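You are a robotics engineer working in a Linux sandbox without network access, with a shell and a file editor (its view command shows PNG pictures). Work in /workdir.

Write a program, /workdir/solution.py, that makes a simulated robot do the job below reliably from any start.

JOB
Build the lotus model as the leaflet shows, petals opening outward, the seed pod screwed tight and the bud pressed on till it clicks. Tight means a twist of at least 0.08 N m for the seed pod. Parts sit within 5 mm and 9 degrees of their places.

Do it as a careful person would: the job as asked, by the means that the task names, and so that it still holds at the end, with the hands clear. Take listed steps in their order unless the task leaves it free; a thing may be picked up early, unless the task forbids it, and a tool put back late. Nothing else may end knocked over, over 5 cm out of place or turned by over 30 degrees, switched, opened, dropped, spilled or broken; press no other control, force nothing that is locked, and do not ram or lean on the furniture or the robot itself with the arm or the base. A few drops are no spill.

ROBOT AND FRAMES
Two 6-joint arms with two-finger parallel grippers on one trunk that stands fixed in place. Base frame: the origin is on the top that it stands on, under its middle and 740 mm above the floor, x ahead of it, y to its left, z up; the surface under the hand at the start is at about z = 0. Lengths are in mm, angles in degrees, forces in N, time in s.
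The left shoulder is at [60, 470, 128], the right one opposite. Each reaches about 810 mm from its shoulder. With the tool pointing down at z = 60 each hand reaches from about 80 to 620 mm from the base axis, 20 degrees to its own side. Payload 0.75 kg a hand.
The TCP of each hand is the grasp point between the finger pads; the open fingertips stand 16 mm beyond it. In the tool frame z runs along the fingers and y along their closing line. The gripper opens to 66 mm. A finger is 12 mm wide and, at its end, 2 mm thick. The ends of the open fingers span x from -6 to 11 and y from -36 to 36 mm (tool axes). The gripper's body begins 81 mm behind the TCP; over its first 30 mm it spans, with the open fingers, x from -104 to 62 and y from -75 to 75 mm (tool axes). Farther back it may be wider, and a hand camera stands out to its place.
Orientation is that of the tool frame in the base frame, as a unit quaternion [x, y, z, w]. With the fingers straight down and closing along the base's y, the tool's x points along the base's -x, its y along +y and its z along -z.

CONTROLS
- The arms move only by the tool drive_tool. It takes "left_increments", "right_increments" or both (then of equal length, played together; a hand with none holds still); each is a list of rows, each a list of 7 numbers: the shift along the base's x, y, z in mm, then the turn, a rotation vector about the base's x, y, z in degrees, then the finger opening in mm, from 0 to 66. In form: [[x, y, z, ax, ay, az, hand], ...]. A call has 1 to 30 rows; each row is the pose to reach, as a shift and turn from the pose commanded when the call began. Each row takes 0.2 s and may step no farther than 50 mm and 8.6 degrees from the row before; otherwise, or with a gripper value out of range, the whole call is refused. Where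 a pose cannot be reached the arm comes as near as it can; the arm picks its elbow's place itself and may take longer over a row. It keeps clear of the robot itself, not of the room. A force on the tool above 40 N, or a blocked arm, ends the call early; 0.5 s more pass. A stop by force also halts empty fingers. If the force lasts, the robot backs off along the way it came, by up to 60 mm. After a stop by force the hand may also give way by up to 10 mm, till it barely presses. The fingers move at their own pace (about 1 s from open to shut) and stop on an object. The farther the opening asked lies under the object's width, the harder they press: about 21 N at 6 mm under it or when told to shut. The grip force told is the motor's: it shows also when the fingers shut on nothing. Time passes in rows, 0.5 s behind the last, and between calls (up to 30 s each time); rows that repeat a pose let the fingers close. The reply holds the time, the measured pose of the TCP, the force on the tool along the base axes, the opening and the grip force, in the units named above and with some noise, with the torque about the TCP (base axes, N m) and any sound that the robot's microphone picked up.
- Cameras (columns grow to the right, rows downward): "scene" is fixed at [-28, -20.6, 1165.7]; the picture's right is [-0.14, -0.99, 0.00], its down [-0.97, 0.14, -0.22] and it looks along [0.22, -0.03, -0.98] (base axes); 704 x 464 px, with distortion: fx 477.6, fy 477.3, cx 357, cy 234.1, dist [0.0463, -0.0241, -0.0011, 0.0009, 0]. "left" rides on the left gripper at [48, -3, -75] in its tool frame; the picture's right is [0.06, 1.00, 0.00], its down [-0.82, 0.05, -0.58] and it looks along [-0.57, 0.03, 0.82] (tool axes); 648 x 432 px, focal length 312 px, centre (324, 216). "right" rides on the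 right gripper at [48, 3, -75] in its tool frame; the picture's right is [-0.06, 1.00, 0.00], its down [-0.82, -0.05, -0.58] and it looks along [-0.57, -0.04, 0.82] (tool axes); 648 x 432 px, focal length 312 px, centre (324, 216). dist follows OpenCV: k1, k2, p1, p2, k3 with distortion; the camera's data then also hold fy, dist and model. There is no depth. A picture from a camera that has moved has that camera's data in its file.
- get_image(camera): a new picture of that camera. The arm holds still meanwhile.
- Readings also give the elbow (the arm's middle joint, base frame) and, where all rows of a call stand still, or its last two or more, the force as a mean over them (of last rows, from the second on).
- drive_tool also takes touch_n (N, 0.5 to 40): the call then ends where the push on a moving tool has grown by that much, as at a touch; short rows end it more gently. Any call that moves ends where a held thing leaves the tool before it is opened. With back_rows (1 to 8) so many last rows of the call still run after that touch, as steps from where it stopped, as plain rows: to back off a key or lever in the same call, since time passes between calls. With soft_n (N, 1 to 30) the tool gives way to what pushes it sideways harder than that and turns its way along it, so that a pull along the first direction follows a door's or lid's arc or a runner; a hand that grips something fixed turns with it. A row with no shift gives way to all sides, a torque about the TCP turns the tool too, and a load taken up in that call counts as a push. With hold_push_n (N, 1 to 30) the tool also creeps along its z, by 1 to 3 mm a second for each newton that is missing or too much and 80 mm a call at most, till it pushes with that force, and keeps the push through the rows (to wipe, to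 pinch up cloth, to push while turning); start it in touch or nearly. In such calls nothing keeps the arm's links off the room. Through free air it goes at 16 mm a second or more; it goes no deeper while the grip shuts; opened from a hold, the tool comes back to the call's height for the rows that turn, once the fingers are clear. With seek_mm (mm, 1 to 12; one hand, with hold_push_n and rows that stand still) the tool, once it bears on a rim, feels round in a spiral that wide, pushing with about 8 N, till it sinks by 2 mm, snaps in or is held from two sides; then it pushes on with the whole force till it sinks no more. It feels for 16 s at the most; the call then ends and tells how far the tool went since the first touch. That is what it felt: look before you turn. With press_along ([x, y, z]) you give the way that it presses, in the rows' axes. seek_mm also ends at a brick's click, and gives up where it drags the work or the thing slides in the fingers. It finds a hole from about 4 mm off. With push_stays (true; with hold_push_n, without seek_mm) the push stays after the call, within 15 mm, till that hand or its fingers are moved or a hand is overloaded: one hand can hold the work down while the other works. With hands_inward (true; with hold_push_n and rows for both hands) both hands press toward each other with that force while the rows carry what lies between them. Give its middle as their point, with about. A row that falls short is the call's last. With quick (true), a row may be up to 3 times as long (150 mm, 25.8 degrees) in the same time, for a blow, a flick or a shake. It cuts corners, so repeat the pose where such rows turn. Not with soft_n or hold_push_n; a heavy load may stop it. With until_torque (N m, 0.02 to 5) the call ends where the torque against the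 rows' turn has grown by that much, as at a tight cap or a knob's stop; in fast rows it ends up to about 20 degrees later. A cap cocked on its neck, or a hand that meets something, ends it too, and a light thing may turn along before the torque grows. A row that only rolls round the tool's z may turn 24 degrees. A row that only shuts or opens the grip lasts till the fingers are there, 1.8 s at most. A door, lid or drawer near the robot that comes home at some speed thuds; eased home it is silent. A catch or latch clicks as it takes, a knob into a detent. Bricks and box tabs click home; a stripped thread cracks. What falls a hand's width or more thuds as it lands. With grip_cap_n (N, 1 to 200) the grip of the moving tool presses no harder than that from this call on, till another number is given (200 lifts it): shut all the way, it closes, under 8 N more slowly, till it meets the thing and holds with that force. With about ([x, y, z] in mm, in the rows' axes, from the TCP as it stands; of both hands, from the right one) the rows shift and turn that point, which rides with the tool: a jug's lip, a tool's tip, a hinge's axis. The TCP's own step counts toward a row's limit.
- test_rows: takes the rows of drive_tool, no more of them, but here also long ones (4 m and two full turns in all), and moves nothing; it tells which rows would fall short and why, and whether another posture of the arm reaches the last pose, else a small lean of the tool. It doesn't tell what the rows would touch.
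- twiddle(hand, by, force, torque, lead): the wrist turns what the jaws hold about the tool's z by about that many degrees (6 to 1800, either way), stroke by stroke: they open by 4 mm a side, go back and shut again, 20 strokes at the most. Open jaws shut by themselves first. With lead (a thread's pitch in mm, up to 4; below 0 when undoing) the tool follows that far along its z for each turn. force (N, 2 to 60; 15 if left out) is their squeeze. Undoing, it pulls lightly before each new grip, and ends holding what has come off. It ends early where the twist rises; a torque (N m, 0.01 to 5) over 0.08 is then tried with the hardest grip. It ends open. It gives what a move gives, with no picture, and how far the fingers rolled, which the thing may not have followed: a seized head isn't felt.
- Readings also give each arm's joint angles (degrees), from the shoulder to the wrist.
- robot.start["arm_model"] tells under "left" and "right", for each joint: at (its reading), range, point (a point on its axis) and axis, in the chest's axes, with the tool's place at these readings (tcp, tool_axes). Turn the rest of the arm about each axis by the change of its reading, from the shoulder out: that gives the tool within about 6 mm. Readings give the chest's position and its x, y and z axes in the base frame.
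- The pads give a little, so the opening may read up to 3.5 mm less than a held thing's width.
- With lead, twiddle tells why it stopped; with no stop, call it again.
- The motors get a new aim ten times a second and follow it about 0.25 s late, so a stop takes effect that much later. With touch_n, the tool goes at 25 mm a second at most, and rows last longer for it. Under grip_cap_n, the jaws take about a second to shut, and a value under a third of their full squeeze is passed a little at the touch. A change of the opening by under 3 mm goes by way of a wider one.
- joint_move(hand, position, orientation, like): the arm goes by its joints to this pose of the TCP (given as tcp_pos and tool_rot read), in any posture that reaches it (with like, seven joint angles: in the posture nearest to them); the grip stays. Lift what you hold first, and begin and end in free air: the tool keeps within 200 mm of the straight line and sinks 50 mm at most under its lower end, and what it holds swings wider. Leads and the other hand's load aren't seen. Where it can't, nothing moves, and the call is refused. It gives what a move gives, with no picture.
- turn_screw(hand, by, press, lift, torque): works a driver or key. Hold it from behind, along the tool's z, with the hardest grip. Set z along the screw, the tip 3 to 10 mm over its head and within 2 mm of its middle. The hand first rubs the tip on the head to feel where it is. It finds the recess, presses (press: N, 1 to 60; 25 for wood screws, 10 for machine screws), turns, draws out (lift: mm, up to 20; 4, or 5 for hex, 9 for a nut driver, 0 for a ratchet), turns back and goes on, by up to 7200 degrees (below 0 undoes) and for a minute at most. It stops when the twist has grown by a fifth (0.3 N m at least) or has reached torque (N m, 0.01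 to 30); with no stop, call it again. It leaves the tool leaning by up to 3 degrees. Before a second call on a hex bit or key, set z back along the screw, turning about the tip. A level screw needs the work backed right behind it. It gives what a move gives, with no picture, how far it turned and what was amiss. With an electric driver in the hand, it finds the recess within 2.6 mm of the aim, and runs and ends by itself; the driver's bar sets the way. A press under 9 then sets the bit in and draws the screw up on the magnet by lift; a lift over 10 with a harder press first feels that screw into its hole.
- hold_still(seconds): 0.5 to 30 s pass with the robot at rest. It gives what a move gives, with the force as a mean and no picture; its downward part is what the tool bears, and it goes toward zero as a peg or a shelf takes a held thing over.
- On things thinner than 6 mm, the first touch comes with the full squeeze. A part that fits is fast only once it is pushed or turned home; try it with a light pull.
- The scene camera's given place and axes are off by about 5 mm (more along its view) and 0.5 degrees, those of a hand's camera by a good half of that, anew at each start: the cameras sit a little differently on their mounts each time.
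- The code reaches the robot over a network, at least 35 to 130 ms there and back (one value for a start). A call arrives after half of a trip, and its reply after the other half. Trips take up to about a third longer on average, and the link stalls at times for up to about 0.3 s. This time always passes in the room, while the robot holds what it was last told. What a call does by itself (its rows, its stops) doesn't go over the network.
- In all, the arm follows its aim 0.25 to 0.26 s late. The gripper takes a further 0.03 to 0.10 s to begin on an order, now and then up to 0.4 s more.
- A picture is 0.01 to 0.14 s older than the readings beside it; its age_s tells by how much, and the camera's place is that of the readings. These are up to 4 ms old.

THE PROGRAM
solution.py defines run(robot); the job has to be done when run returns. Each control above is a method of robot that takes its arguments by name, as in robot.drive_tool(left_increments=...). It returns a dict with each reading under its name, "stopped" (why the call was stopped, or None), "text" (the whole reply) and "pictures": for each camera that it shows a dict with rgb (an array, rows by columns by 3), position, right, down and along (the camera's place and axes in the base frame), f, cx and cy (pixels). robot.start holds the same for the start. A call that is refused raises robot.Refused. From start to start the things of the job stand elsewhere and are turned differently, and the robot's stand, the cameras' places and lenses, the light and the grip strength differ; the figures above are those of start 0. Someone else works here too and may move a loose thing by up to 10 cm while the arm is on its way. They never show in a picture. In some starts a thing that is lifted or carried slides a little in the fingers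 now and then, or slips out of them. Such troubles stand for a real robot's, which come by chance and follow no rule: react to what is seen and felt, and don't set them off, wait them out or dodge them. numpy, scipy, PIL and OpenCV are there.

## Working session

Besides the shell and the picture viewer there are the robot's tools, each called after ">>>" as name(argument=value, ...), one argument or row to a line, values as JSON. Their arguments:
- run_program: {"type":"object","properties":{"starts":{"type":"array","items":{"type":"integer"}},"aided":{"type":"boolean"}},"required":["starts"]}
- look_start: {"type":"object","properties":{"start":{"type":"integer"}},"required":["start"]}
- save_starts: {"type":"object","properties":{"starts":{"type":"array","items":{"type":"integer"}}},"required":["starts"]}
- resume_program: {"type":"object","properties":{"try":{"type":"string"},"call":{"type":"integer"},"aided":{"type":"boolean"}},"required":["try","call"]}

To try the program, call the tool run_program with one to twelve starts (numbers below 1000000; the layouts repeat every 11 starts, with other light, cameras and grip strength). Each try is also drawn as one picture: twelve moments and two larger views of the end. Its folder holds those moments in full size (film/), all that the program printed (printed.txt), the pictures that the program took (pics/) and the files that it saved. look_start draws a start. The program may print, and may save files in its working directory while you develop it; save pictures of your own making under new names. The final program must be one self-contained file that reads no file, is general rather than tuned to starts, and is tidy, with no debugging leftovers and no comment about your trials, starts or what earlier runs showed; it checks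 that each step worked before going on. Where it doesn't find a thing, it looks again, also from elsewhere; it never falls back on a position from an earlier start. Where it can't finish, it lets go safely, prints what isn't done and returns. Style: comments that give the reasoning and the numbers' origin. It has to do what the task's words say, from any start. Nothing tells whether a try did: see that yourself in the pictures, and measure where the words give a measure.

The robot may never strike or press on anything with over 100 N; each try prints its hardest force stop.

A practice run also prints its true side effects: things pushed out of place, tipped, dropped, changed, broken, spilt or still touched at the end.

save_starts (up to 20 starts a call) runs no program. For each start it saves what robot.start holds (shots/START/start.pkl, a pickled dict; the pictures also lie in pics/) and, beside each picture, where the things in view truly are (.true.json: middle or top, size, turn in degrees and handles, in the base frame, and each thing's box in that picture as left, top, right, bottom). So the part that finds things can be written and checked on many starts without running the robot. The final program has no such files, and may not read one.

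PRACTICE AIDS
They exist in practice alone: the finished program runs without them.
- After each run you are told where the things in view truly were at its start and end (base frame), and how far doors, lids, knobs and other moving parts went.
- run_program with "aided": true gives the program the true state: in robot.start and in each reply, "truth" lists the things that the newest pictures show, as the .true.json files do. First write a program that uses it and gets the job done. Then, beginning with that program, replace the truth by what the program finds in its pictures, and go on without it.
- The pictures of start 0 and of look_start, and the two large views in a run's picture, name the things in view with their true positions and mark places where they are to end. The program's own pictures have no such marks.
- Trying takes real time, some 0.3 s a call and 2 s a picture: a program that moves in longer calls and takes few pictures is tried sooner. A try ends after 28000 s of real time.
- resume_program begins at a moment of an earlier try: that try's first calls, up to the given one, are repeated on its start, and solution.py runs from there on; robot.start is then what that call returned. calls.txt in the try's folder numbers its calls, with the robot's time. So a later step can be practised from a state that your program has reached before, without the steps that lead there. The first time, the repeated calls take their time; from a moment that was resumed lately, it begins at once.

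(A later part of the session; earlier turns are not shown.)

```bash
cd /workdir; ls; wc -l src/*; cat src/80_hands.py
```

```text
build.py
dev.py
exp
pics
runs
shots
solution.py
src
start0
v
    38 src/00_head.py
    77 src/10_geometry.py
   319 src/20_arm.py
   219 src/30_calib.py
   115 src/40_shape.py
   106 src/45_parts.py
   239 src/50_seeing.py
   204 src/55_finding.py
   268 src/60_room.py
   135 src/70_grasps.py
   217 src/75_plan.py
   420 src/80_hands.py
   283 src/90_job.py
  2640 total


# ---------------------------------------------------------------- handling the parts

class Lost(Failed):
    """A part is not where it should be, or may have been pushed away."""

    def __init__(self, thing, what=None):
        super().__init__(what or "the %s is not where it was" % NAMES[thing.kind])
        self.thing = thing


BORNE_OUT = 0.45                       # over half of a true contour shows as edges; stray edges bear out less than this
WIDE, NEAR = COARSE[1:] + (0.6,), COARSE[3:] + (0.6,)
# How far a pose may be off (x, y, z, turns).  In the hand a part slides along the pads and swivels between them.
LYING, IN_HAND, STEADY = [4, 4, 1.5, 3, 3, 4], [2, 1, 2, 4, 8, 4], [0.7, 0.5, 0.7, 2, 3, 2]
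# First guesses at how it may have slipped, spaced by about as much as a fit draws in.
SLIPS = np.array([(0, 0, 0, 0, 0, 0), (0, 0, 0, 0, 7, 0), (0, 0, 0, 0, -7, 0), (0, 0, 6, 0, 0, 0),
                  (0, 0, 2, 0, 18, 0), (0, 0, 2, 0, -18, 0), (0, 0, 0, 0, 0, 16), (0, 0, 0, 0, 0, -16),
                  (0, 0, 2, 14, 0, 0), (0, 0, 2, -14, 0, 0), (0, 0, 4, 0, 35, 0), (0, 0, 4, 0, -35, 0),
                  (0, 0, 4, 0, 55, 0), (0, 0, 4, 0, -55, 0)], float)
EMPTY = 1.2                            # fingers that shut further hold nothing: a petal keeps them 2.8 mm apart


class Hands:
    """Takes parts up, passes them on and lets them go, each time by sight."""

    def __init__(self, room):
        self.room, self.link = room, room.link

    def sight(self, thing, views, spread, slips=SLIPS[:1], loose=(), least=BORNE_OUT):
        """Fits a part to pictures, from further first guesses if it fits badly; tells whether they bear it out."""
        if isinstance(thing.holder, Arm) and thing.holder.opening < EMPTY:
            raise Lost(thing)
        first, fits = thing.pose, []
        for slip in slips:
            thing.pose = turned_about(first, FINGERTIPS, slip)
            fit({thing: spread}, views, self.room.things, WIDE, loose=loose)
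            fits.append((thing.support - 0.03 * slip.any(), thing.pose))
            if thing.support > 0.72:
                break
        thing.support, thing.pose = max(fits, key=lambda option: option[0])
        DEBUG('  sight', thing.kind, [round(each[0], 2) for each in fits], moved=moved(thing, first))
        DEBUG_VIEW('sight ' + thing.kind, views, [thing], self.room.things)
        if thing.support < least:
            thing.pose = first
        return thing.support >= least

    def approach(self, arm, thing, grasp, brushed):
        """Brings the open fingers round the part, after a look from close by."""
        room = self.room

        def way_in(length):
            path = room.way_out(arm, arm.joints_for(thing.place() @ grasp.tool), grasp.opening, length, brushed, -1.5)
            if path is None:
                raise Failed("no room to reach the %s" % NAMES[thing.kind])
            return path[-1]

        waiting = way_in(STAND_OFF)
        # Wide open, the fingers hide less of the part.
        arm.gap = 50 if room.clearance(arm, waiting, 50)[0] > 4 and grasp.opening < 50 else grasp.opening
        room.travel(arm, waiting, rest=2)
        views = [self.link.look(arm)]
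        # The two arms' ideas of a place differ by up to 3 mm.  A pose that is known already needs less support.
        if thing.holder and thing.support < CONVINCING:
            seen = self.sight(thing, views, [2.5] * 3 + [6] * 3, SLIPS)
        else:
            seen = self.sight(thing, views, [2.5] * 3 + [2] * 3 if thing.holder else LYING, least=0.35)
        if not seen:
            raise Lost(thing)
        goal, near = thing.place() @ grasp.tool, arm.tool_at(way_in(26))
        arm.gap = grasp.opening
        arm.slide(near, speed=0.4, rest=2)
        arm.settle(near, FINGERTIPS, (2, 3, 2), 2)
        arm.slide(goal, speed=0.2, free=False)
        blocked = norm(twist_between(goal, arm.tool)[:3]) > 6          # then trimming would only press harder
        off = arm.settle(goal, FINGERTIPS, (1.5, 1.0, 2), 0 if blocked else 4)
        DEBUG('  at grasp', off, twist_between(goal, arm.tool))
        if off > 1.5 and not blocked and grasp.width and abs(goal[2, 1]) > 0.15:
            # A hand that is rolled over stands on its lower finger, and gets deeper as that comes in.
            arm.grip(grasp.width + 5)
            off = arm.settle(goal, FINGERTIPS, (1.5, 1.0, 2), 2)
            DEBUG('  at grasp, narrowed', off, twist_between(goal, arm.tool))
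        if off > (2.5 if room.mishaps_at(thing) < 2 else 5):           # a grip that misses at least shifts the part
            raise Failed("the fingers did not get round the %s" % NAMES[thing.kind])

    def close_on(self, arm, thing, grasp):
        """Shuts the fingers; they draw the part to their middle and square it up."""
        arm.relax(0)
        DEBUG('  gripped', grasp.name, opening=arm.opening, width=grasp.width)
        if not max(EMPTY, grasp.width - 6) < arm.opening < grasp.width + 4:
            arm.grip(grasp.opening)
            raise Failed("the fingers did not close on the %s" % NAMES[thing.kind])
        thing.pass_to(arm)
        point, closing = apply(thing.pose, grasp.point), thing.pose[:3, :3] @ grasp.closing
        thing.pose, thing.grasp = turned_about(thing.pose, point, np.r_[-point * Y, np.cross(closing, Y) / RAD]), grasp

    def pick(self, arm, thing, grasp, brushed):
        """Takes a part up and looks how it has come to sit in the hand."""
        self.room.park(self.room.partner(arm))
        self.room.mishaps.append(thing.place() @ grasp.tool)        # struck out again once it has worked
        try:
            self.approach(arm, thing, grasp, brushed)
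            self.close_on(arm, thing, grasp)
        except Failed as trouble:
            raise Lost(thing, str(trouble)) from trouble
        arm.slide(shifted(arm.tool, Z * LIFT), rest=2)
        self.sight(thing, [self.link.look(arm)], IN_HAND, SLIPS)
        self.room.mishaps.pop()

    def push(self, arm, thing, touch, shift):
        """Pushes a petal over the table with the side of the shut fingers."""
        self.room.park(self.room.partner(arm))
        self.approach(arm, thing, touch, [])
        arm.slide(shifted(thing.place() @ touch.tool, shift), speed=0.12, free=False)
        thing.pose = shifted(thing.pose, shift + 5 * unit(shift))
        self.draw_back(arm)

    def hand_over(self, giver, thing, grasp, joints):
        """The giver offers the part at these joint angles, and opens only once the other hand has shut on it."""
        room, taker, hold = self.room, self.room.partner(giver), thing.grasp
        if room.clearance(giver, joints, giver.opening, room.load(giver), other=taker)[0] < 20:
            room.park(taker)
        room.travel(giver, joints, rest=2)
        giver.relax()
        self.sight(thing, [self.link.look(giver)], IN_HAND, SLIPS)
        if not hands_clear(thing.pose @ grasp.tool, hold.opening, grasp.opening, 2):
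            raise Failed("the %s has shifted in the hand" % NAMES[thing.kind])
        CHECKPOINT('offer', self)
        self.approach(taker, thing, grasp, [])
        self.close_on(taker, thing, grasp)
        giver.grip(hold.opening)
        giver.slide(giver.tool @ pose(Z * -STAND_OFF), rest=2)
        views = [self.link.look(taker), self.link.look(giver)]
        self.sight(thing, views, IN_HAND, SLIPS, loose=views[1:])

    def draw_back(self, arm):
        """Takes an open hand straight out from between the parts."""
        for margin in (0.5, -1.5, -np.inf):
            path = self.room.way_out(arm, arm.joints, arm.opening, STAND_OFF, margin=margin)
            if path:
                return arm.follow(path, 0.25, rest=2)
        raise Failed("the %s hand can't draw back" % arm.name)

    def set_down(self, arm, thing):
        """Puts a part on a free piece of the table, as low and as upright as it can be held."""
        room, shape = self.room, thing.shape
        spots = np.array([(x, y * arm.side, 0.0) for x in range(140, 460, 35) for y in range(0, 560, 35)])
        others = np.vstack([apply(each.place(), each.shape.skin(12)[0]) for each in room.things if each is not thing])
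        free = np.minimum(cKDTree(others[:, :2]).query(spots[:, :2])[0], 75)
        spots = spots[np.argsort(np.linalg.norm(spots - (280, 260 * arm.side, 0), axis=1) / 12 - free)[:6]]
        tools, costs = [], []
        for spot, yaw, pitch in itertools.product(spots, range(0, 360, 45), range(-30, 76, 15)):
            held = hand_pose(spot * 0, yaw, pitch) @ thing.pose
            middle, lowest = apply(held, shape.centre), apply(held, shape.corners)[..., 2].min()
            tools.append(hand_pose(spot - middle * [1, 1, 0] + Z * (room.table + 2.5 - lowest), yaw, pitch))
            costs.append((middle[2] - lowest) / 10 if thing.kind in BLADES else angle_between(held[:3, 2], Z) / 4)
        above = np.array([shifted(tool, Z * LIFT) for tool in tools])
        costs += room.postures(arm, tools, thing.grasp.opening)
        costs += room.postures(arm, above, arm.opening, room.load(arm), margin=8)
        if not np.isfinite(costs).any():
            raise Failed("no place was found to set the %s down" % NAMES[thing.kind])
        room.park(room.partner(arm))
        room.travel(arm, arm.joints_for(above[np.argmin(costs)]))
        arm.slide(tools[np.argmin(costs)], speed=0.15, free=False)
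        arm.relax(thing.grasp.opening - 3)
        thing.pass_to(None)
        self.draw_back(arm)


# ---------------------------------------------------------------- putting a part in

# A mouth catches a part from about 1 mm off, while sight errs by 0.4 mm and a move by 0.7 mm.  So the first
# pecks aim at its middle, and later ones go round it in case sight is further off.
PECKS = ([0 * X] * 3 + [1.1 * flat(90 + 144 * k) for k in range(5)]
         + [0 * X] + [2 * flat(90 + 154 * k) for k in range(7)])
PLAY = [0.3, 0.3, 0.4, 1.2, 1.2, 1.5]  # how a stem or stalk moves in its hole
SEATED = [1, 1, 2.5, 4, 4, 4]          # how far a part may be off its seat once it is let go
TIGHT = 0.12                           # N m: the 0.08 asked for, and a margin for the motors' rough sense of torque
POD_REACH = 522                        # with the fingers straight down over the stem an arm gives out at about 550 mm


def sits_right(thing, shift, angle):
    """Whether a part is that near its seat; a round one may be turned about its axis."""
    off = inverse(thing.seat) @ thing.pose
    turn = norm(turn_of(off[:3, :3])) if thing.kind in BLADES else angle_between(off[:3, 2], Z)
    DEBUG('  sits', thing.kind, thing.support, thing.seen, off[:3, 3], turn_of(off[:3, :3]))
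    return norm(off[:3, 3]) < shift and turn < angle


class Fitting:
    """One attempt to put a held part into its seat, while the other hand's camera watches from the side."""

    def __init__(self, hands, arm, thing, seat):
        self.hands, self.room, self.link = hands, hands.room, hands.link
        self.arm, self.thing, self.seat, self.joint = arm, thing, seat, JOINTS[thing.kind]
        self.base, self.carrier = self.room.the("base"), self.room.the(self.joint.carrier)
        self.riders = [other for other in self.room.things if other.holder is self.carrier and other.kind == "pod"]
        self.watcher, self.shift = None, np.zeros(3)
        self.drag = self.way_nearer() if thing.kind == "stem" else 0 * X

    def tool_for(self, foot):
        """The tool's pose that puts the part upright with its foot at this point of the seat's frame."""
        return self.carrier.place() @ self.seat @ pose(foot) @ inverse(self.thing.pose)

    def foot(self):
        """Where the part's foot is, in the seat's frame."""
        return (inverse(self.carrier.place() @ self.seat) @ self.thing.place())[:3, 3]

    def way_nearer(self):
        """How to shift the base, by 40 mm at most, so that an arm can screw the pod on from straight above."""
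        hole = (self.base.pose @ self.seat)[:3, 3]
        rim = apply(self.base.pose, lathe([(100, 6), (100, 20)], 96, squash=0.76).reshape(-1, 3))
        shifts = np.array([0 * X] + [mm * flat(angle) for mm in (10, 20, 30, 40) for angle in range(90, 271, 15)])
        free = self.room.gaps(rim + shifts[:, None], np.zeros(len(rim)), self.room.model())
        far = cdist((hole + shifts)[:, :2], [arm.shoulder[:2] for arm in self.room.arms]).min(1)
        costs = np.maximum(far - POD_REACH, 0) + 0.3 * np.linalg.norm(shifts, axis=1)
        costs += shifts.any(1) * (5 + 25 * ramp(free, 6, 2))
        return shifts[costs.argmin()]

    def take_places(self):
        """The working hand goes above the seat, and the other to where it sees the part come down."""
        arm, room, thing, other = self.arm, self.room, self.thing, self.room.partner(self.arm)
        room.park(other)
        room.travel(arm, arm.joints_for(self.tool_for(self.joint.way[0])))
        at_mouth, seated = (arm.joints_for(self.tool_for(Z * height)) for height in (self.joint.mouth, 0))
        last = arm.joints_for(shifted(arm.tool_at(seated), self.drag))
        leaving = room.way_out(arm, last, 44, STAND_OFF, margin=-np.inf) or []
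        busy = [at_mouth, arm.joints, seated, last] + leaving[-1:]
        if thing.kind == "pod":
            busy += [np.r_[joints[:5], roll] for joints in (seated, busy[-1]) for roll in range(-165, 166, 30)]
        where, points = arm.tool_at(at_mouth) @ thing.pose, thing.shape.skin(4)[0]
        low = points[points[:, 2] < 16]
        points = np.vstack([low[::max(1, len(low) // 20)], thing.shape.probes[thing.shape.probes[:, 2] < 60]])
        face = where[:3, :3] @ BLADES[thing.kind].cut(0.4, [0])[1] if thing.kind in BLADES else None
        post = room.lookout(other, apply(where, points), busy, face)
        DEBUG('lookout', post, drag=self.drag)
        if post is not None:
            self.watcher, other.gap = other, 66
            room.travel(other, post)
        self.link.drive({each: [each.joints - each.sag(each.joints)] * 3 for each in room.arms}, free=False)

    def look(self):
        views = [self.link.look(arm) for arm in (self.arm, self.watcher) if arm]
        for view in views[1:]:
            view.shift = self.shift
        return views

    def watch(self, views, spread, shifted_by=0.7, rounds=NEAR, riders=()):
        """Fits part and model to the same pictures, so that the arms' and the cameras' errors drop out."""
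        model = {self.carrier: PLAY, self.base: np.multiply([1, 1, 0.6, 0.1, 0.1, 0.6], shifted_by)}
        spreads = {self.thing: spread, **model} if spread else model
        DEBUG_FIRSTS(spreads)
        fit(spreads, views, self.room.things, rounds, riders or self.riders, views[1:])
        self.shift = views[-1].shift
        DEBUG('  watch', *['%.2f' % thing.support for thing in spreads], foot=self.foot(), held=moved(list(spreads)[0], _LAST['firsts'][0]), base=moved(self.base, _LAST['firsts'][-1])[[0, 1, 2, 5]], shift=self.shift.round(1))
        DEBUG_VIEW('watch ' + self.thing.kind, views, list(spreads), self.room.things)

    def locate(self):
        """The part may have slid on the way here, and the model may have been moved."""
        views, model = self.look(), self.room.model()
        firsts = self.base.pose, self.carrier.pose
        fit({self.base: [12, 12, 1, 0.1, 0.1, 4]}, views, self.room.things, (18, 13, 9), model)
        self.watch(views, None, 4, COARSE, model)
        DEBUG('  model', joint_support(model), moved=norm(self.base.pose[:3, 3] - firsts[0][:3, 3]))
        # Much of the model lies in shade, so little support will do where it stood; a new place needs more.
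        if joint_support(model) < (0.28 if norm(self.base.pose[:3, 3] - firsts[0][:3, 3]) < 5 else 0.5):
            self.base.pose, self.carrier.pose = firsts
            raise Lost(self.base)
        if not self.hands.sight(self.thing, views, IN_HAND, SLIPS, views[1:]):
            raise Lost(self.thing)
        self.watch(views, STEADY)

    def follow(self):
        """Like locate, for a part that has only been touched."""
        views = self.look()
        self.hands.sight(self.thing, views, IN_HAND, SLIPS[:3], views[1:])
        self.watch(views, STEADY)
        if self.thing.support < BORNE_OUT - 0.1:
            raise Lost(self.thing)

    def move(self, *feet, **options):
        return self.arm.slide(*[self.tool_for(foot) for foot in feet], speed=0.08, **options)

    def is_in(self, depth):
        """Whether the foot is that far down in the seat, and not beside it."""
        foot = self.foot()
        return foot[2] < self.joint.mouth - depth and norm(foot[:2]) < 3.5

    def enter(self):
        """Pecks at the mouth, lightly and without sliding on it, till the part goes in."""
        mouth, poise = self.joint.mouth, self.joint.way[-1]
        for count, aim in enumerate(PECKS):
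            self.move(aim + poise, rest=1)
            if count % 2 or not count or self.thing.kind in BLADES:
                self.follow()
            self.move(aim + Z * (mouth + 2), aim + Z * (mouth - 4.5), free=False)
            DEBUG('  peck', count, aim[:2], felt=self.foot())
            if self.foot()[2] < mouth - self.joint.bite / 2:
                self.follow()
                home = {"pod": lambda: True, "bud": self.click_home}.get(self.thing.kind, self.push_home)
                if self.is_in(self.joint.bite) and home() or self.caught():
                    return
            self.withdraw(2)
        raise Failed("the %s would not go in" % NAMES[self.thing.kind])

    def withdraw(self, height):
        """Straight up, till the foot is that high above the mouth."""
        rise = self.joint.mouth + height - self.foot()[2]
        if rise > 3:
            self.arm.slide(shifted(self.arm.tool, Z * rise), speed=0.1, free=False)

    def push_home(self):
        """The parts slide in freely, so a few newtons will do.  Sight may misjudge the depth by 3 mm or so."""
        self.move(Z * -1.5, free=False)
        for slack in (1.6, 1.6, 3.5):
            self.follow()
            if self.is_in(self.joint.mouth - slack):
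                return True
            self.arm.lean_on(self.tool_for(Z * max(-1, self.foot()[2] - 4)))
        return False

    def clicked(self):
        return self.thing.kind == "bud" and any(sound in self.link.heard for sound in ("click", "snap"))

    def caught(self):
        """The microphone may miss a click, so a bud that is over half way down its peg may be fast as well."""
        return self.clicked() or self.thing.kind == "bud" and self.is_in(self.joint.mouth / 2)

    def click_home(self):
        """Presses harder by 1 to 4 N at a time till it clicks; 25 N is over twice what the snap takes."""
        reply = self.move(Z * -1, free=False)
        for _ in range(16):
            DEBUG('  pressing', self.foot(), reply[self.arm.name + "_contact_force"], self.link.heard)
            if self.clicked() or reply[self.arm.name + "_contact_force"][2] > 25:
                break
            reply = self.arm.lean_on(self.tool_for(Z * (self.foot()[2] - 3)))
        return self.caught()

    def watch_pod(self, height):
        """The pod stays on the stud, however the hand has risen or sunk round it."""
        self.thing.holder, self.thing.pose = self.carrier, self.seat @ pose(Z * height)
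        self.watch(self.look(), [0.4, 0.4, 1.2, 1, 1, 0.1], 1.5)
        return float(np.clip(self.foot()[2], 0, self.joint.mouth))

    def regrip(self, height):
        """Opens, rolls the wrist back and takes hold again, lightly and right on the pod's axis; tells its height."""
        arm, thing = self.arm, self.thing
        arm.relax(44, grip_cap_n=200)
        arm.follow([np.r_[arm.joints[:5], -150]], rest=1)
        height = self.watch_pod(height)
        upright = self.carrier.place() @ self.seat @ pose(Z * height)
        goals = (upright @ turned(Z, yaw) @ thing.grasp.tool for yaw in range(360))
        goal = max(goals, key=lambda tool: tool[:3, 0] @ arm.tool[:3, 0])
        with contextlib.suppress(Failed):       # near its full stretch the arm gets only so close
            arm.settle(goal, FINGERTIPS, (0.9, 1.5, 1.5), 4)
        arm.relax(0, grip_cap_n=8)
        if abs(arm.opening - thing.grasp.width) > 5:
            raise Lost(thing)
        return height

    def screw_home(self):
        """Turns the pod down in strokes of the wrist, some eight of 300 degrees, and then tightens it."""
        arm, height, stops = self.arm, self.foot()[2], 0
        for _ in range(16):
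            aims = [np.r_[arm.aim[:5], each[5]] for each in arm.paced([np.r_[arm.joints[:5], 150]])]
            stopped = self.link.drive({arm: aims}, free=False, may_stop=True, until_torque=0.06)["stopped"]
            DEBUG('  stroke', _, arm.joints[5], height, arm.opening, arm.tool[2, 3])
            height, stops = max(0, height - 0.7), (stops + 1) * bool(stopped)       # the thread's pitch is 1 mm
            if stopped and (self.watch_pod(height) < 1.5 or stops > 2):
                break
            height = self.regrip(height)
        else:
            raise Failed("it does not come down on its thread")
        CHECKPOINT('snug', self)
        for _ in range(4):
            reply = self.link.call("twiddle", hand=arm.name, by=60, force=15, torque=TIGHT, lead=1.0)
            DEBUG('  twiddle', reply['stopped'])
            arm.forget_aim()
            arm.grip(44, grip_cap_n=200)
            if "rose to the torque" in str(reply["stopped"]):
                return
        raise Failed("the twist does not rise")

    def run(self):
        """Tells whether the pictures show the part in its seat afterwards."""
        arm, thing = self.arm, self.thing
        self.take_places()
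        CHECKPOINT('hover', self)
        self.locate()
        self.link.heard = ""
        # A pod or bud that has caught is never lifted again: it would draw its carrier out of the base.
        # And a part that can't be lifted out is let go where it is, as carrying it off would drag the model.
        try:
            self.enter()
        except SETBACKS:
            DEBUG('  fitting failed', trace=True)
            if not self.caught():
                with contextlib.suppress(Failed):
                    self.withdraw(4)
                    self.move(self.joint.way[0])
                if not self.is_in(0):
                    raise
        if thing.kind == "bud" and not self.clicked():
            thing.flaw = "the bud is pressed on but was not heard to click"
        if thing.kind == "pod":
            try:
                self.screw_home()
            except SETBACKS as trouble:
                DEBUG('  screwing failed', trouble, trace=True)
                thing.flaw = "the seed pod is not tight, as %s" % trouble
        if self.drag.any():
            start = arm.tool
            arm.slide(shifted(start, self.drag), speed=0.08, free=False)
            self.base.pose = shifted(self.base.pose, (arm.tool - start)[:3, 3] * [1, 1, 0])
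        arm.relax(thing.grasp.opening - 3, grip_cap_n=200)
        thing.holder, thing.pose, thing.seat = self.carrier, self.seat, self.seat
        self.hands.draw_back(arm)
        self.watch(self.look(), SEATED, 4 if self.drag.any() or thing.kind == "pod" else 1.5, WIDE)
        return sits_right(thing, 3.5, 7.5) and thing.support > BORNE_OUT       # the job allows 5 mm and 9 degrees
```

```bash
cd /workdir; cat src/20_arm.py; cat exp/e21.py; cat dev.py; cat exp/tw.py
```

```text
# ---------------------------------------------------------------- the arms

# Link sizes, as robot.start["arm_model"] gives them: the upper arm is cranked forward.
CRANK, UPPER, FOREARM, HAND = 59.55, 300.0, 300.0, 199.75
# Joints are counted right-handed here; the left arm reads three of them mirrored.
READ_SIGNS = {"left": np.array([-1, 1, 1, -1, 1, -1]), "right": np.ones(6)}
READ_SLOTS = [0, 1, 3, 4, 5, 6]
# The arm model's ranges less a margin for sag and offsets.  The elbow is kept from full stretch, where
# the arm sways for long, and the wrist from straight, where its two rolls spin round.
LOWEST = np.array([-170, -98, 24, -165, 15, -165])
HIGHEST = np.array([170, 66, 172, 165, 120, 165])
# Measured as the joints' readings against their aims, in degrees: each joint's sag per N m of the arm's weight, half
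# the width of its friction band (bare, and per N m), and the scatter of a small move.
SAG = np.array([0, 0.135, 0.07, 0.3, 0.27, 0])
FRICTION, LOADED_FRICTION = np.array([0.15, 0.52, 0.38, 0.09, 0.2, 0.19]), np.array([0, 0.066, 0, 0.15, 0, 0])
SCATTER = np.array([0.09, 0.16, 0.12, 0.09, 0.11, 0.11])
ROW_MM, ROW_DEG = 42.0, 7.6       # a row may step 50 mm and 8.6 degrees; friction adds to it


def about_axis(index, angles):
    c, s = np.cos(angles * RAD), np.sin(angles * RAD)
    i, j = (index + 1) % 3, (index + 2) % 3
    out = np.zeros(np.shape(angles) + (3, 3))
    out[..., index, index] = 1
    out[..., i, i] = out[..., j, j] = c
    out[..., j, i], out[..., i, j] = s, -s
    return out


def chain(shoulder, joints):
    """Tool poses, joint axes and points on those axes, for joint angles of shape (..., 6)."""
    joints = np.asarray(joints, float)
    rot = np.eye(3)
    at = np.broadcast_to(shoulder, joints.shape[:-1] + (3,))
    links = ((2, (0, 0, 0)), (1, (CRANK, 0, UPPER)), (1, (0, 0, FOREARM)),
             (2, (0, 0, 0)), (1, (0, 0, 0)), (2, (0, 0, HAND)))
    axes, points = [], []
    for k, (axis, link) in enumerate(links):
        rot = rot @ about_axis(axis, joints[..., k])
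        axes.append(rot[..., axis])
        points.append(at)
        at = at + rot @ np.array(link, float)
    tool = np.zeros(joints.shape[:-1] + (4, 4))
    tool[..., :3, :3], tool[..., :3, 3], tool[..., 3, 3] = rot, at, 1
    return tool, np.stack(axes, -2), np.stack(points, -2)


def unchain(shoulder, tools):
    """Joint angles for tool poses of shape (..., 4, 4), elbow up and wrist bent forward; NaN out of reach."""
    x, y, z = np.moveaxis(tools[..., :3, 3] - HAND * tools[..., :3, 2] - shoulder, -1, 0)
    upper, crank = math.hypot(CRANK, UPPER), math.atan2(CRANK, UPPER)
    bend = (x * x + y * y + z * z - upper ** 2 - FOREARM ** 2) / (2 * upper * FOREARM)
    bend = np.arccos(np.where(abs(bend) < 1, bend, np.nan))
    lean = np.arctan2(np.hypot(x, y), z) - np.arctan2(FOREARM * np.sin(bend), upper + FOREARM * np.cos(bend))
    swing = np.arctan2(y, x)
    rest = np.swapaxes(about_axis(2, swing / RAD) @ about_axis(1, (lean + bend) / RAD), -1, -2) @ tools[..., :3, :3]
    wrist = [np.arctan2(rest[..., 1, 2], rest[..., 0, 2]), np.arccos(np.clip(rest[..., 2, 2], -1, 1)),
             np.arctan2(rest[..., 2, 1], -rest[..., 2, 0])]
    return np.stack([swing, lean - crank, bend + crank, *wrist], -1) / RAD


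def within_range(joints, give=0.0):
    return np.all((joints > LOWEST - give) & (joints < HIGHEST + give), axis=-1)


def strain(joints):
    """A cost for postures near a joint's limit, infinite beyond it."""
    near = ramp(np.minimum(joints - LOWEST, HIGHEST - joints), np.array([20, 20, 26, 25, 21, 25]), 0)
    return np.where(within_range(joints), (near ** 2) @ [2, 2, 3, 2, 3, 2] + ramp(abs(joints[..., 3]), 80, 170), np.inf)


class Arm:
    """One arm: where it truly is, and how to get it to a place in spite of friction.

    The readings are off by a fixed angle in each joint and a slight tilt of the arm's foot.
    Calibration fills in `offsets`, `foot` and `mount`; all poses in and out are then true ones.
    """

    def __init__(self, link, name):
        self.link, self.name = link, name
        self.side = 1 if name == "left" else -1
        start = link.robot.start
        self.shoulder = np.add(start["arm_model"][name]["point"][1], start["chest position"]).round()
        self.offsets = np.zeros(6)
        self.foot = np.eye(4)
        self.mount = np.eye(4)             # correction to the camera's given place, in the tool frame
        self.white = None                  # the table's colour to its camera
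        self.gap = min(66.0, start[name + "_opening"])
        self.extra_friction = np.zeros(6)  # learnt on the way
        self.read(start)
        self.forget_aim()

    def read(self, reply):
        """The TCP's place is read finer than the joint angles, so the joints are fitted to it."""
        coarse = np.array(reply[self.name + "_joint angles"])[READ_SLOTS] * READ_SIGNS[self.name]
        tool, axes, points = chain(self.shoulder, coarse)
        told = pose(reply[self.name + "_tcp_pos"], Rotation.from_quat(reply[self.name + "_tool_rot"]).as_matrix())
        weight = np.r_[[1 / 0.12] * 3, [1 / 0.06] * 3]
        jacobian = np.c_[np.cross(axes, tool[:3, 3] - points) * RAD, axes].T * weight[:, None]
        self.joints = coarse + np.linalg.solve(jacobian.T @ jacobian + np.eye(6) / 0.04 ** 2,
                                               jacobian.T @ (weight * twist_between(tool, told)))
        self.opening = reply[self.name + "_opening"]

    @property
    def tool(self):
        return self.tool_at(self.joints)

    def place(self, view=None):
        """The tool's pose, now or when the picture was taken."""
        return view.tools[self] if view else self.tool

    def tool_at(self, joints):
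        return self.foot @ chain(self.shoulder, joints + self.offsets)[0]

    def joints_for(self, tools):
        return unchain(self.shoulder, inverse(self.foot) @ tools) - self.offsets

    def weight(self, joints):
        """The torque, in N m, that the weights of upper arm, forearm and hand (13, 12 and 10 N) put on each joint."""
        tool, axes, points = chain(self.shoulder, joints)
        middles = np.array([points[1:3].mean(0), points[[2, 4]].mean(0), apply(tool, (-15, 0, -115))])
        borne = np.array([13, 12, 10]) * (np.arange(6)[:, None] <= [1, 2, 5])
        return np.einsum("jm,jmi,ji->j", borne, np.cross(middles - points[:, None], -Z), axes) / 1000

    def sag(self, joints):
        return SAG * self.weight(joints)

    def friction(self, joints):
        return FRICTION + LOADED_FRICTION * abs(self.weight(joints)) + self.extra_friction

    def pull(self):
        """How far each motor's aim lies beyond its joint."""
        return self.aim + self.sag(self.joints) - self.joints

    def forget_aim(self):
        """After a stop or a call that moves by itself, the aim is about where the arm is."""
        self.aim, self.doubt = self.joints - self.sag(self.joints), 1.0

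    def learn(self, start, aims):
        """Corrects the reckoned aim and friction by a share of what a free move missed; most of a miss is chance."""
        expected = start
        for aim in aims:
            middle, band = aim + self.sag(aim), self.friction(aim)
            expected = np.clip(expected, middle - band, middle + band)
        miss, pull = self.joints - expected, (middle - expected) / band
        self.aim, self.doubt = self.aim + max(0.22, self.doubt) * miss, 0.6 * self.doubt
        change = np.sign(pull) * (abs(pull) > 0.85) * np.clip(miss, -0.3, 0.3)
        self.extra_friction = np.clip(self.extra_friction - 0.05 * change, -FRICTION / 2, FRICTION)

    def aims_along(self, path, gain=6.0):
        """Aims that lead each joint by its friction band in the direction in which it has to move."""
        band = self.friction(self.joints)
        pull, before, aims = np.clip(self.pull(), -band, band), self.joints, []
        for joints in path:
            band = self.friction(joints)
            pull = np.clip(pull + gain * (joints - before), -band, band)
            aims.append(joints + pull - self.sag(joints))
            before = joints
        return aims

    def rows(self, aims):
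        """drive_tool rows for these aims, with more rows put in where a step is too long."""
        fine, before = [], self.aim
        for aim in aims:
            step = twist_between(*chain(self.shoulder, [before, aim])[0])
            count = max(1, math.ceil(max(norm(step[:3]) / 48, norm(step[3:]) / 8.3)))
            fine += [before + (aim - before) * k / count for k in range(1, count + 1)]
            before = aim
        return fine

    def paced(self, path, speed=1.0, start=None):
        """Resamples a path of joint angles into rows that speed up and slow down gently."""
        path = np.vstack([self.joints if start is None else start, *path])
        dense = np.vstack([np.linspace(a, b, 2 + int(np.abs(b - a).max() / 2))[1:] for a, b in zip(path, path[1:])])
        dense = np.vstack([path[:1], dense])
        tools = chain(self.shoulder, dense)[0]
        turns = Rotation.from_matrix(tools[1:, :3, :3] @ tools[:-1, :3, :3].transpose(0, 2, 1)).magnitude() / RAD
        steps = np.max([np.linalg.norm(np.diff(tools[:, :3, 3], axis=0), axis=1) / ROW_MM, turns / ROW_DEG,
                        np.abs(np.diff(dense, axis=0)).max(1) / 10], axis=0) / speed
        along = np.r_[0, np.cumsum(steps + 1e-9)]
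        count = math.ceil(along[-1] + 1.5)
        pace = np.minimum(np.minimum(np.arange(count) + 1, count - np.arange(count)) * 0.45 - 0.2, 1)
        while pace.sum() < along[-1]:
            pace = np.insert(pace, len(pace) // 2, 1)
        stops = np.cumsum(pace) / pace.sum() * along[-1]
        return list(np.stack([np.interp(stops, along, dense[:, k]) for k in range(6)], 1))

    def line(self, start, end):
        """Joint angles along a straight move of the TCP from the joints `start`; None if out of range."""
        if np.isnan(start).any():
            return None
        first = self.tool_at(start)
        twist = twist_between(first, end)
        count = 1 + int(max(norm(twist[:3]) / 7, norm(twist[3:]) / 6))
        path = self.joints_for(np.array([nudged(first, twist * k / count) for k in range(1, count + 1)]))
        smooth = abs(np.diff(np.vstack([start, path]), axis=0)).max() < 35
        return list(path) if smooth and within_range(path, give=4).all() else None

    def follow(self, path, speed=1.0, rest=0, **options):
        """Moves along joint angles; `rest` more rows let the arm come to rest before a picture."""
        aims = self.aims_along(self.paced(path, speed))
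        return self.link.drive({self: aims + aims[-1:] * rest}, **options)

    def slide(self, *tools, speed=0.3, **options):
        """Moves the TCP straight from pose to pose."""
        path = [self.joints]
        for tool in tools:
            leg = self.line(path[-1], tool)
            if leg is None:
                raise Failed("the %s arm can't reach that far" % self.name)
            path += leg
        return self.follow(path[1:], speed, **options)

    def lean_on(self, tool):
        """Adds to the aim what is missing to a pose.  Repeated, it presses ever harder on what blocks the way,
        by some 1.4 N for each mm added, and straight on it: whatever drifts aside is brought back."""
        missing = self.joints_for(tool) - self.joints
        if not abs(missing).max() < 8:
            raise Failed("the %s arm is at the end of its range" % self.name)
        return self.link.drive({self: [self.aim + missing * k / 3 for k in (1, 2, 3)]}, free=False)

    def miss(self, goal, point, slack):
        """How far `point` (tool frame) is from its goal, in units of the slack: sideways, up (mm) and turn."""
        weight = 1 / np.repeat(slack, (2, 1, 3))
        return weight * twist_between(self.tool @ pose(point), goal @ pose(point)), weight

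    def trim(self, goal, point, slack, **options):
        """One small move toward a pose.

        Every joint that moves lands a little off, so only the set of joints that promises the
        smallest error is moved, which mostly leaves the stiff-running shoulder alone.
        """
        error, weight = self.miss(goal, point, slack)
        _, axes, points = chain(self.shoulder, self.joints + self.offsets)
        jacobian = np.c_[np.cross(axes, apply(self.tool, point) - points) * RAD, axes].T * weight[:, None]
        noise = ((jacobian * SCATTER) ** 2).sum(0)
        best, least = None, np.inf
        for chosen in np.array(list(itertools.product((False, True), repeat=6)))[1:]:
            part = jacobian[:, chosen]
            step = np.linalg.solve(part.T @ part + 0.05 * np.eye(chosen.sum()), part.T @ error)
            cost = norm(error - part @ step) ** 2 + 0.7 * noise[chosen].sum()
            if cost < least:
                best, least = np.zeros(6), cost
                best[chosen] = step
        if not within_range(self.joints + best, give=5):
            raise Failed("the %s arm is at the end of its range" % self.name)
        aim = self.aims_along([self.joints + best], gain=12.0)[0]
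        return self.link.drive({self: [(self.aim + aim) / 2, aim]}, **options)

    def settle(self, goal, point, slack, tries):
        """Trims the pose till `point` is within the slack; tells how many slacks are left."""
        for attempt in range(tries + 1):
            error = self.miss(goal, point, slack)[0]
            left = max(norm(error[:2]), abs(error[2]), norm(error[3:]))
            if left < 1 or attempt == tries:
                return left
            self.trim(goal, point, slack)

    def relax(self, gap=None, **options):
        """Takes the aim back to where the arm is, so that it neither presses nor creeps on; then moves the fingers."""
        self.link.drive({self: [self.joints - self.sag(self.joints)]}, free=False)
        if gap is not None:
            self.grip(gap, **options)

    def grip(self, gap, **options):
        """Moves only the fingers; such a row lasts till they are there."""
        self.gap = float(np.clip(gap, 0, 66))
        return self.link.drive({self: [self.aim] * 2}, free=False, **options)


class Link:
    """The calls to the robot; keeps both arms' readings and aims up to date."""

    def __init__(self, robot):
        self.robot, self.heard = robot, ""
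        self.arms = [Arm(self, name) for name in HANDS]

    def call(self, control, **arguments):
        try:
            reply = getattr(self.robot, control)(**arguments)
        except self.robot.Refused as refusal:
            raise Failed("a call was refused (%s)" % refusal) from refusal
        self.heard += str(reply.get("heard", ""))
        for arm in self.arms:
            if arm.name + "_tcp_pos" in reply:
                arm.read(reply)
        return reply

    def drive(self, moves, free=True, may_stop=False, **options):
        """Plays aims, given per arm.  `free`: nothing is touched, so the move tells about aim and friction."""
        while any(len(aims) for aims in moves.values()):
            moves = {arm: arm.rows(aims) for arm, aims in moves.items()}
            count = max(len(aims) for aims in moves.values())
            count = math.ceil(count / math.ceil(count / 21))        # 21 rows turn less than half a turn
            played = {arm: (aims + (aims[-1:] or [arm.aim]) * count)[:count] for arm, aims in moves.items()}
            moves = {arm: aims[count:] for arm, aims in moves.items()}
            starts, arguments = {arm: arm.joints for arm in moves}, {}
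            for arm, aims in played.items():
                first, *tools = chain(arm.shoulder, [arm.aim] + aims)[0]
                rows = [[*twist_between(first, tool).tolist(), arm.gap] for tool in tools]
                arguments[arm.name + "_increments"] = rows
            reply = self.call("drive_tool", **arguments, **options)
            cut = reply["stopped"] or any("out of reach" in key for key in reply)
            for arm, aims in played.items():
                arm.aim = aims[-1]
                if cut:
                    arm.forget_aim()
                elif free:
                    arm.learn(starts[arm], aims)
            if cut and not may_stop:
                raise Failed("a move was cut short (%s)" % (reply["stopped"] or "out of reach"))
            if cut:
                break
        return reply

    def look(self, arm):
        return View(arm, self.call("get_image", camera=arm.name)["pictures"][arm.name])


def run(robot):
    robot = Recorder(robot)
    try:
        F = restore('/workdir/runs/020_start83/ck/0574_hover.ck', robot); arm = F.arm; link = F.link; h = arm.name
        F.locate(); link.heard = ''
        F.move(F.joint.way[-1], rest=1); F.follow()
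        F.move(Z * 10, Z * 3.5, free=False); F.follow()
        F.move(Z * -1, free=False)
        for k in range(24):
            r = arm.lean_on(F.tool_for(Z * (F.foot()[2] - 4)))
            r = link.drive({arm: [arm.aim] * 3}, free=False)
            DEBUG('press', k, F.foot(), r[h + '_contact_force'], r[h + '_wrist_torque'], arm.pull(), link.heard)
            if k % 6 == 5: F.follow()
            if F.clicked() or r[h + '_contact_force'][2] > 33: break
        arm.relax(); F.follow()
    except Exception: _tb.print_exc(file=_LOG)

# ======================= development only
import pickle as _pk, time as _time, os as _os, traceback as _tb
np.set_printoptions(precision=2, suppress=True, linewidth=170)
_REC = None; _LOG = None
def DEBUG(tag, *a, trace=False, **k):
    if trace: k['where'] = ' < '.join('%s:%d' % (f.name, f.lineno) for f in _tb.extract_tb(_sys.exc_info()[2])[::-1][:5])
    t = '%4d %5.0f' % (_REC.n, _REC.t) if _REC else ''
    print(t, tag, *[np.round(x, 2) if isinstance(x, (float, np.floating)) else x for x in a], *['%s=%s' % (n, np.round(v, 2) if isinstance(v, (float, np.floating)) else v) for n, v in k.items()], flush=True, file=_LOG)
class Recorder:
    def __init__(s, robot):
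        global _REC, _LOG
        _LOG = open('log.txt', 'w')
        s._r = robot; s.start = robot.start; s.Refused = robot.Refused; s.n = 0; s.t = robot.start.get('time', 0); _REC = s
        s._f = open('rec.pkl', 'wb'); _pk.dump(robot.start, s._f); s.truth = robot.start.get('truth'); s.seen = set(robot.start)
    def __getattr__(s, name):
        def f(**kw):
            r = getattr(s._r, name)(**kw); s.n += 1; s.t = r.get('time', s.t); s.truth = r.get('truth', s.truth)
            o = {k: v for k, v in r.items() if k != 'text'}
            if 'pictures' in o: o['pictures'] = {c: dict(p, rgb=cv2.imencode('.png', p['rgb'], [cv2.IMWRITE_PNG_COMPRESSION, 1])[1]) for c, p in o['pictures'].items()}
            _pk.dump((name, kw, o), s._f); s._f.flush()
            extra = {k: v for k, v in r.items() if k not in s.seen and k not in ('taken', 'truth', 'pictures') and 'allow a turn' not in k and 'mean force' not in k and 'so far' not in k}
            if extra or r['stopped']: DEBUG('   reply', name, r['stopped'], extra)
            return r
        return f
def checkpoint(name, obj):
    _publish()
    link = obj.link if hasattr(obj, 'link') else obj; r = link.robot; link.robot = None
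    _os.makedirs('ck', exist_ok=True); _pk.dump((_REC.n, obj), open(name + '.ck', 'wb')); link.robot = r
class _U(_pk.Unpickler):
    def find_class(s, m, n): return globals()[n] if n in globals() and isinstance(globals()[n], type) else super().find_class(m, n)
def restore(path, robot=None):
    n, obj = _U(open(path, 'rb')).load(); link = obj.link if hasattr(obj, 'link') else obj; link.robot = robot
    if robot is not None: robot.n = n
    return obj
import sys as _sys, types as _types
def _publish():
    m = _sys.modules.setdefault('S', _types.ModuleType('S'))
    for k, v in list(globals().items()):
        if isinstance(v, type) and v.__module__ in (__name__, 'S'): v.__module__ = 'S'; setattr(m, k, v)

def records(run):
    f = open('/workdir/runs/%s/rec.pkl' % run, 'rb'); start = _pk.load(f)
    def gen():
        while True:
            try: name, kw, r = _pk.load(f)
            except EOFError: return
            yield name, kw, r
    return start, gen()
def unpack(r):
    if 'pictures' in r: r = dict(r, pictures={c: dict(p, rgb=cv2.imdecode(p['rgb'], 1)) for c, p in r['pictures'].items()})
    return r
class Replay:
    class Refused(Exception): pass
    def __init__(s, run): s.start, s.g = records(run); s.n = 0
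    def __getattr__(s, name):
        def f(**kw):
            n, k, r = next(s.g); s.n += 1
            assert n == name, (s.n, n, name)
            return unpack(r)
        return f
def all_views(run, link, first=0, skip=0):
    """views of a recorded run with the calibration of link; dict call number -> View"""
    start, g = records(run); out = {}
    for a in link.arms: a.read(start)
    for n, (name, kw, r) in enumerate(g, first + 1):
        if 'left_tcp_pos' in r:
            for a in link.arms: a.read(r)
        if name == 'get_image' and kw['camera'] != 'scene' and n > skip:
            a = link.arms[HANDS.index(kw['camera'])]; out[n] = View(a, unpack(r)['pictures'][a.name]); out[n].truth = r.get('truth')
    return out

class Fake:
    """replays the first n calls of a run, then moves ideally and repeats the last picture"""
    class Refused(Exception): pass
    def __init__(s, run, n): s.rp = Replay(run); s.start = s.rp.start; s.left = n; s.last = s.start; s.pic = dict(s.start['pictures']); s.moved = False; s.aim = {}; s.width = {h: 0 for h in HANDS}
    def __getattr__(s, name):
        def f(**kw):
            if s.left > 0:
                s.left -= 1; r = getattr(s.rp, name)(**kw)
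                if 'left_tcp_pos' in r: s.last = r
                return r
            if name == 'get_image': return dict(stopped=None, pictures=s.pic)
            r = dict(s.last); r['stopped'] = None; r['text'] = ''; s.moved = True
            for h in HANDS:
                rows = kw.get(h + '_increments')
                if rows:
                    sh = np.array([60, 470 if h == 'left' else -470, 128.]); j = np.array(r[h + '_joint angles'])[READ_SLOTS] * READ_SIGNS[h]; A = Arm.__new__(Arm); A.shoulder = sh; A.extra_friction = 0; T0 = chain(sh, s.aim.get(h, j - A.sag(j)))[0]; prev = T0
                    for row in rows:
                        T = nudged(T0, np.array(row[:6])); d = twist_between(prev, T); prev = T
                        assert norm(d[:3]) <= 50 and norm(d[3:]) <= 8.6, d
                        s.aim[h] = unchain(sh, T); to = s.aim[h] + A.sag(j); j = np.clip(j, to - A.friction(j), to + A.friction(j)); T = chain(sh, j)[0]
                    q = np.zeros(7); q[READ_SLOTS] = j * READ_SIGNS[h]
                    r.update({h + '_joint angles': list(q), h + '_tcp_pos': list(T[:3, 3]), h + '_tool_rot': list(Rotation.from_matrix(T[:3, :3]).as_quat()), h + '_opening': rows[-1][6] or s.width[h]})
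                    r['time'] += 0.2 * len(rows) + 0.5
            s.last = r; return r
        return f

_LAST = {}; NOVIEW = False
def DEBUG_FIT(things, views, normal, shifts):
    _LAST['shifts'] = shifts
    c = np.linalg.inv(normal)
    for i, t in enumerate(things): t.doubt = np.sqrt(np.diag(c))[6 * i:6 * i + 6]
def DEBUG_FIRSTS(spreads): _LAST['firsts'] = [t.pose for t in spreads]
def moved(thing, first):
    at = FINGERTIPS if isinstance(thing.holder, Arm) else apply(first, thing.shape.centre)
    return np.r_[apply(thing.pose @ inverse(first), at) - at, twist_between(first, thing.pose)[3:]].round(1)
def DEBUG_VIEW(tag, view, things, others=()):
    if _REC is None: return
    if isinstance(view, list): return [DEBUG_VIEW(tag + ' ' + v.arm.name[0], v, things, others) for v in view]
    if NOVIEW: return
    im = cv2.resize(view.rgb, None, fx=2, fy=2, interpolation=cv2.INTER_CUBIC)
    for th in things:
        T = shifted(th.place(view), view.shift * (view.arm not in th.carriers())); p, a, k = th.shape.outline(apply(inverse(T), view.eye), 1.5); P = apply(T, p)
        ok = view.frames(P); ok[ok] = unhidden(view.eye, (P + 2 * unit(view.eye - P))[ok], blockers(view, [o for o in others if o is not th]))
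        for q, kk in zip(view.project(P[ok]) * 2 + .5, k[ok]): im[int(q[1] + .5):int(q[1] + 2.5), int(q[0] + .5):int(q[0] + 2.5)] = [(255, 0, 0), (0, 0, 255), (0, 255, 255)][kk]
    _os.makedirs('dv', exist_ok=True); cv2.imwrite('dv/%04d_%s.jpg' % (_REC.n, tag.replace(' ', '_')), im[..., ::-1], [cv2.IMWRITE_JPEG_QUALITY, 88])
def CHECKPOINT(name, obj):
    if _REC: checkpoint('ck/%04d_%s' % (_REC.n, name), obj)

_run = run
def dev_run(robot):
    import resource
    robot = Recorder(robot)
    try: _run(robot)
    except Exception: _tb.print_exc(file=_LOG); print(_tb.format_exc()[-300:])
    DEBUG('END', cpu=_time.process_time(), mb=resource.getrusage(0).ru_maxrss // 1024)
run = dev_run
_recover = Builder.recover
def _logged(s, *a):
    try: _recover(s, *a)
    except Failed as e: DEBUG('TROUBLE in recover', e, trace=True); raise
Builder.recover = _logged

VERBOSE = False
def DEBUG_FIND(*a, **k):
    if VERBOSE: DEBUG(*a, **k)

def wrap(angle, period=360.0): return (angle + period / 2) % period - period / 2
def heading(vector): return math.degrees(math.atan2(vector[1], vector[0]))
import sys,glob
from S import *
def show(run, ctx=1):
    start,g=records(run); prev=None
    for n,(name,kw,r) in enumerate(g,1):
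        if name=='twiddle':
            h=kw['hand']
            if prev: print('  before', n-1, prev[h+'_tcp_pos'], prev[h+'_joint angles'], 'open',prev[h+'_opening'], 'F',prev[h+'_gripper_force'], prev[h+'_contact_force'], prev[h+'_wrist_torque'], 't',prev['time'])
            print('  after ', n, r[h+'_tcp_pos'], r[h+'_joint angles'], 'open',r[h+'_opening'], r[h+'_contact_force'], r[h+'_wrist_torque'], 't',r['time'], r['stopped'], {k:v for k,v in r.items() if not k.startswith(('left','right','chest','time','stopped','pictures'))})
        if 'left_tcp_pos' in r: prev=r
        if n>480: break
for run in sys.argv[1:]:
    print(run); show(run)
```

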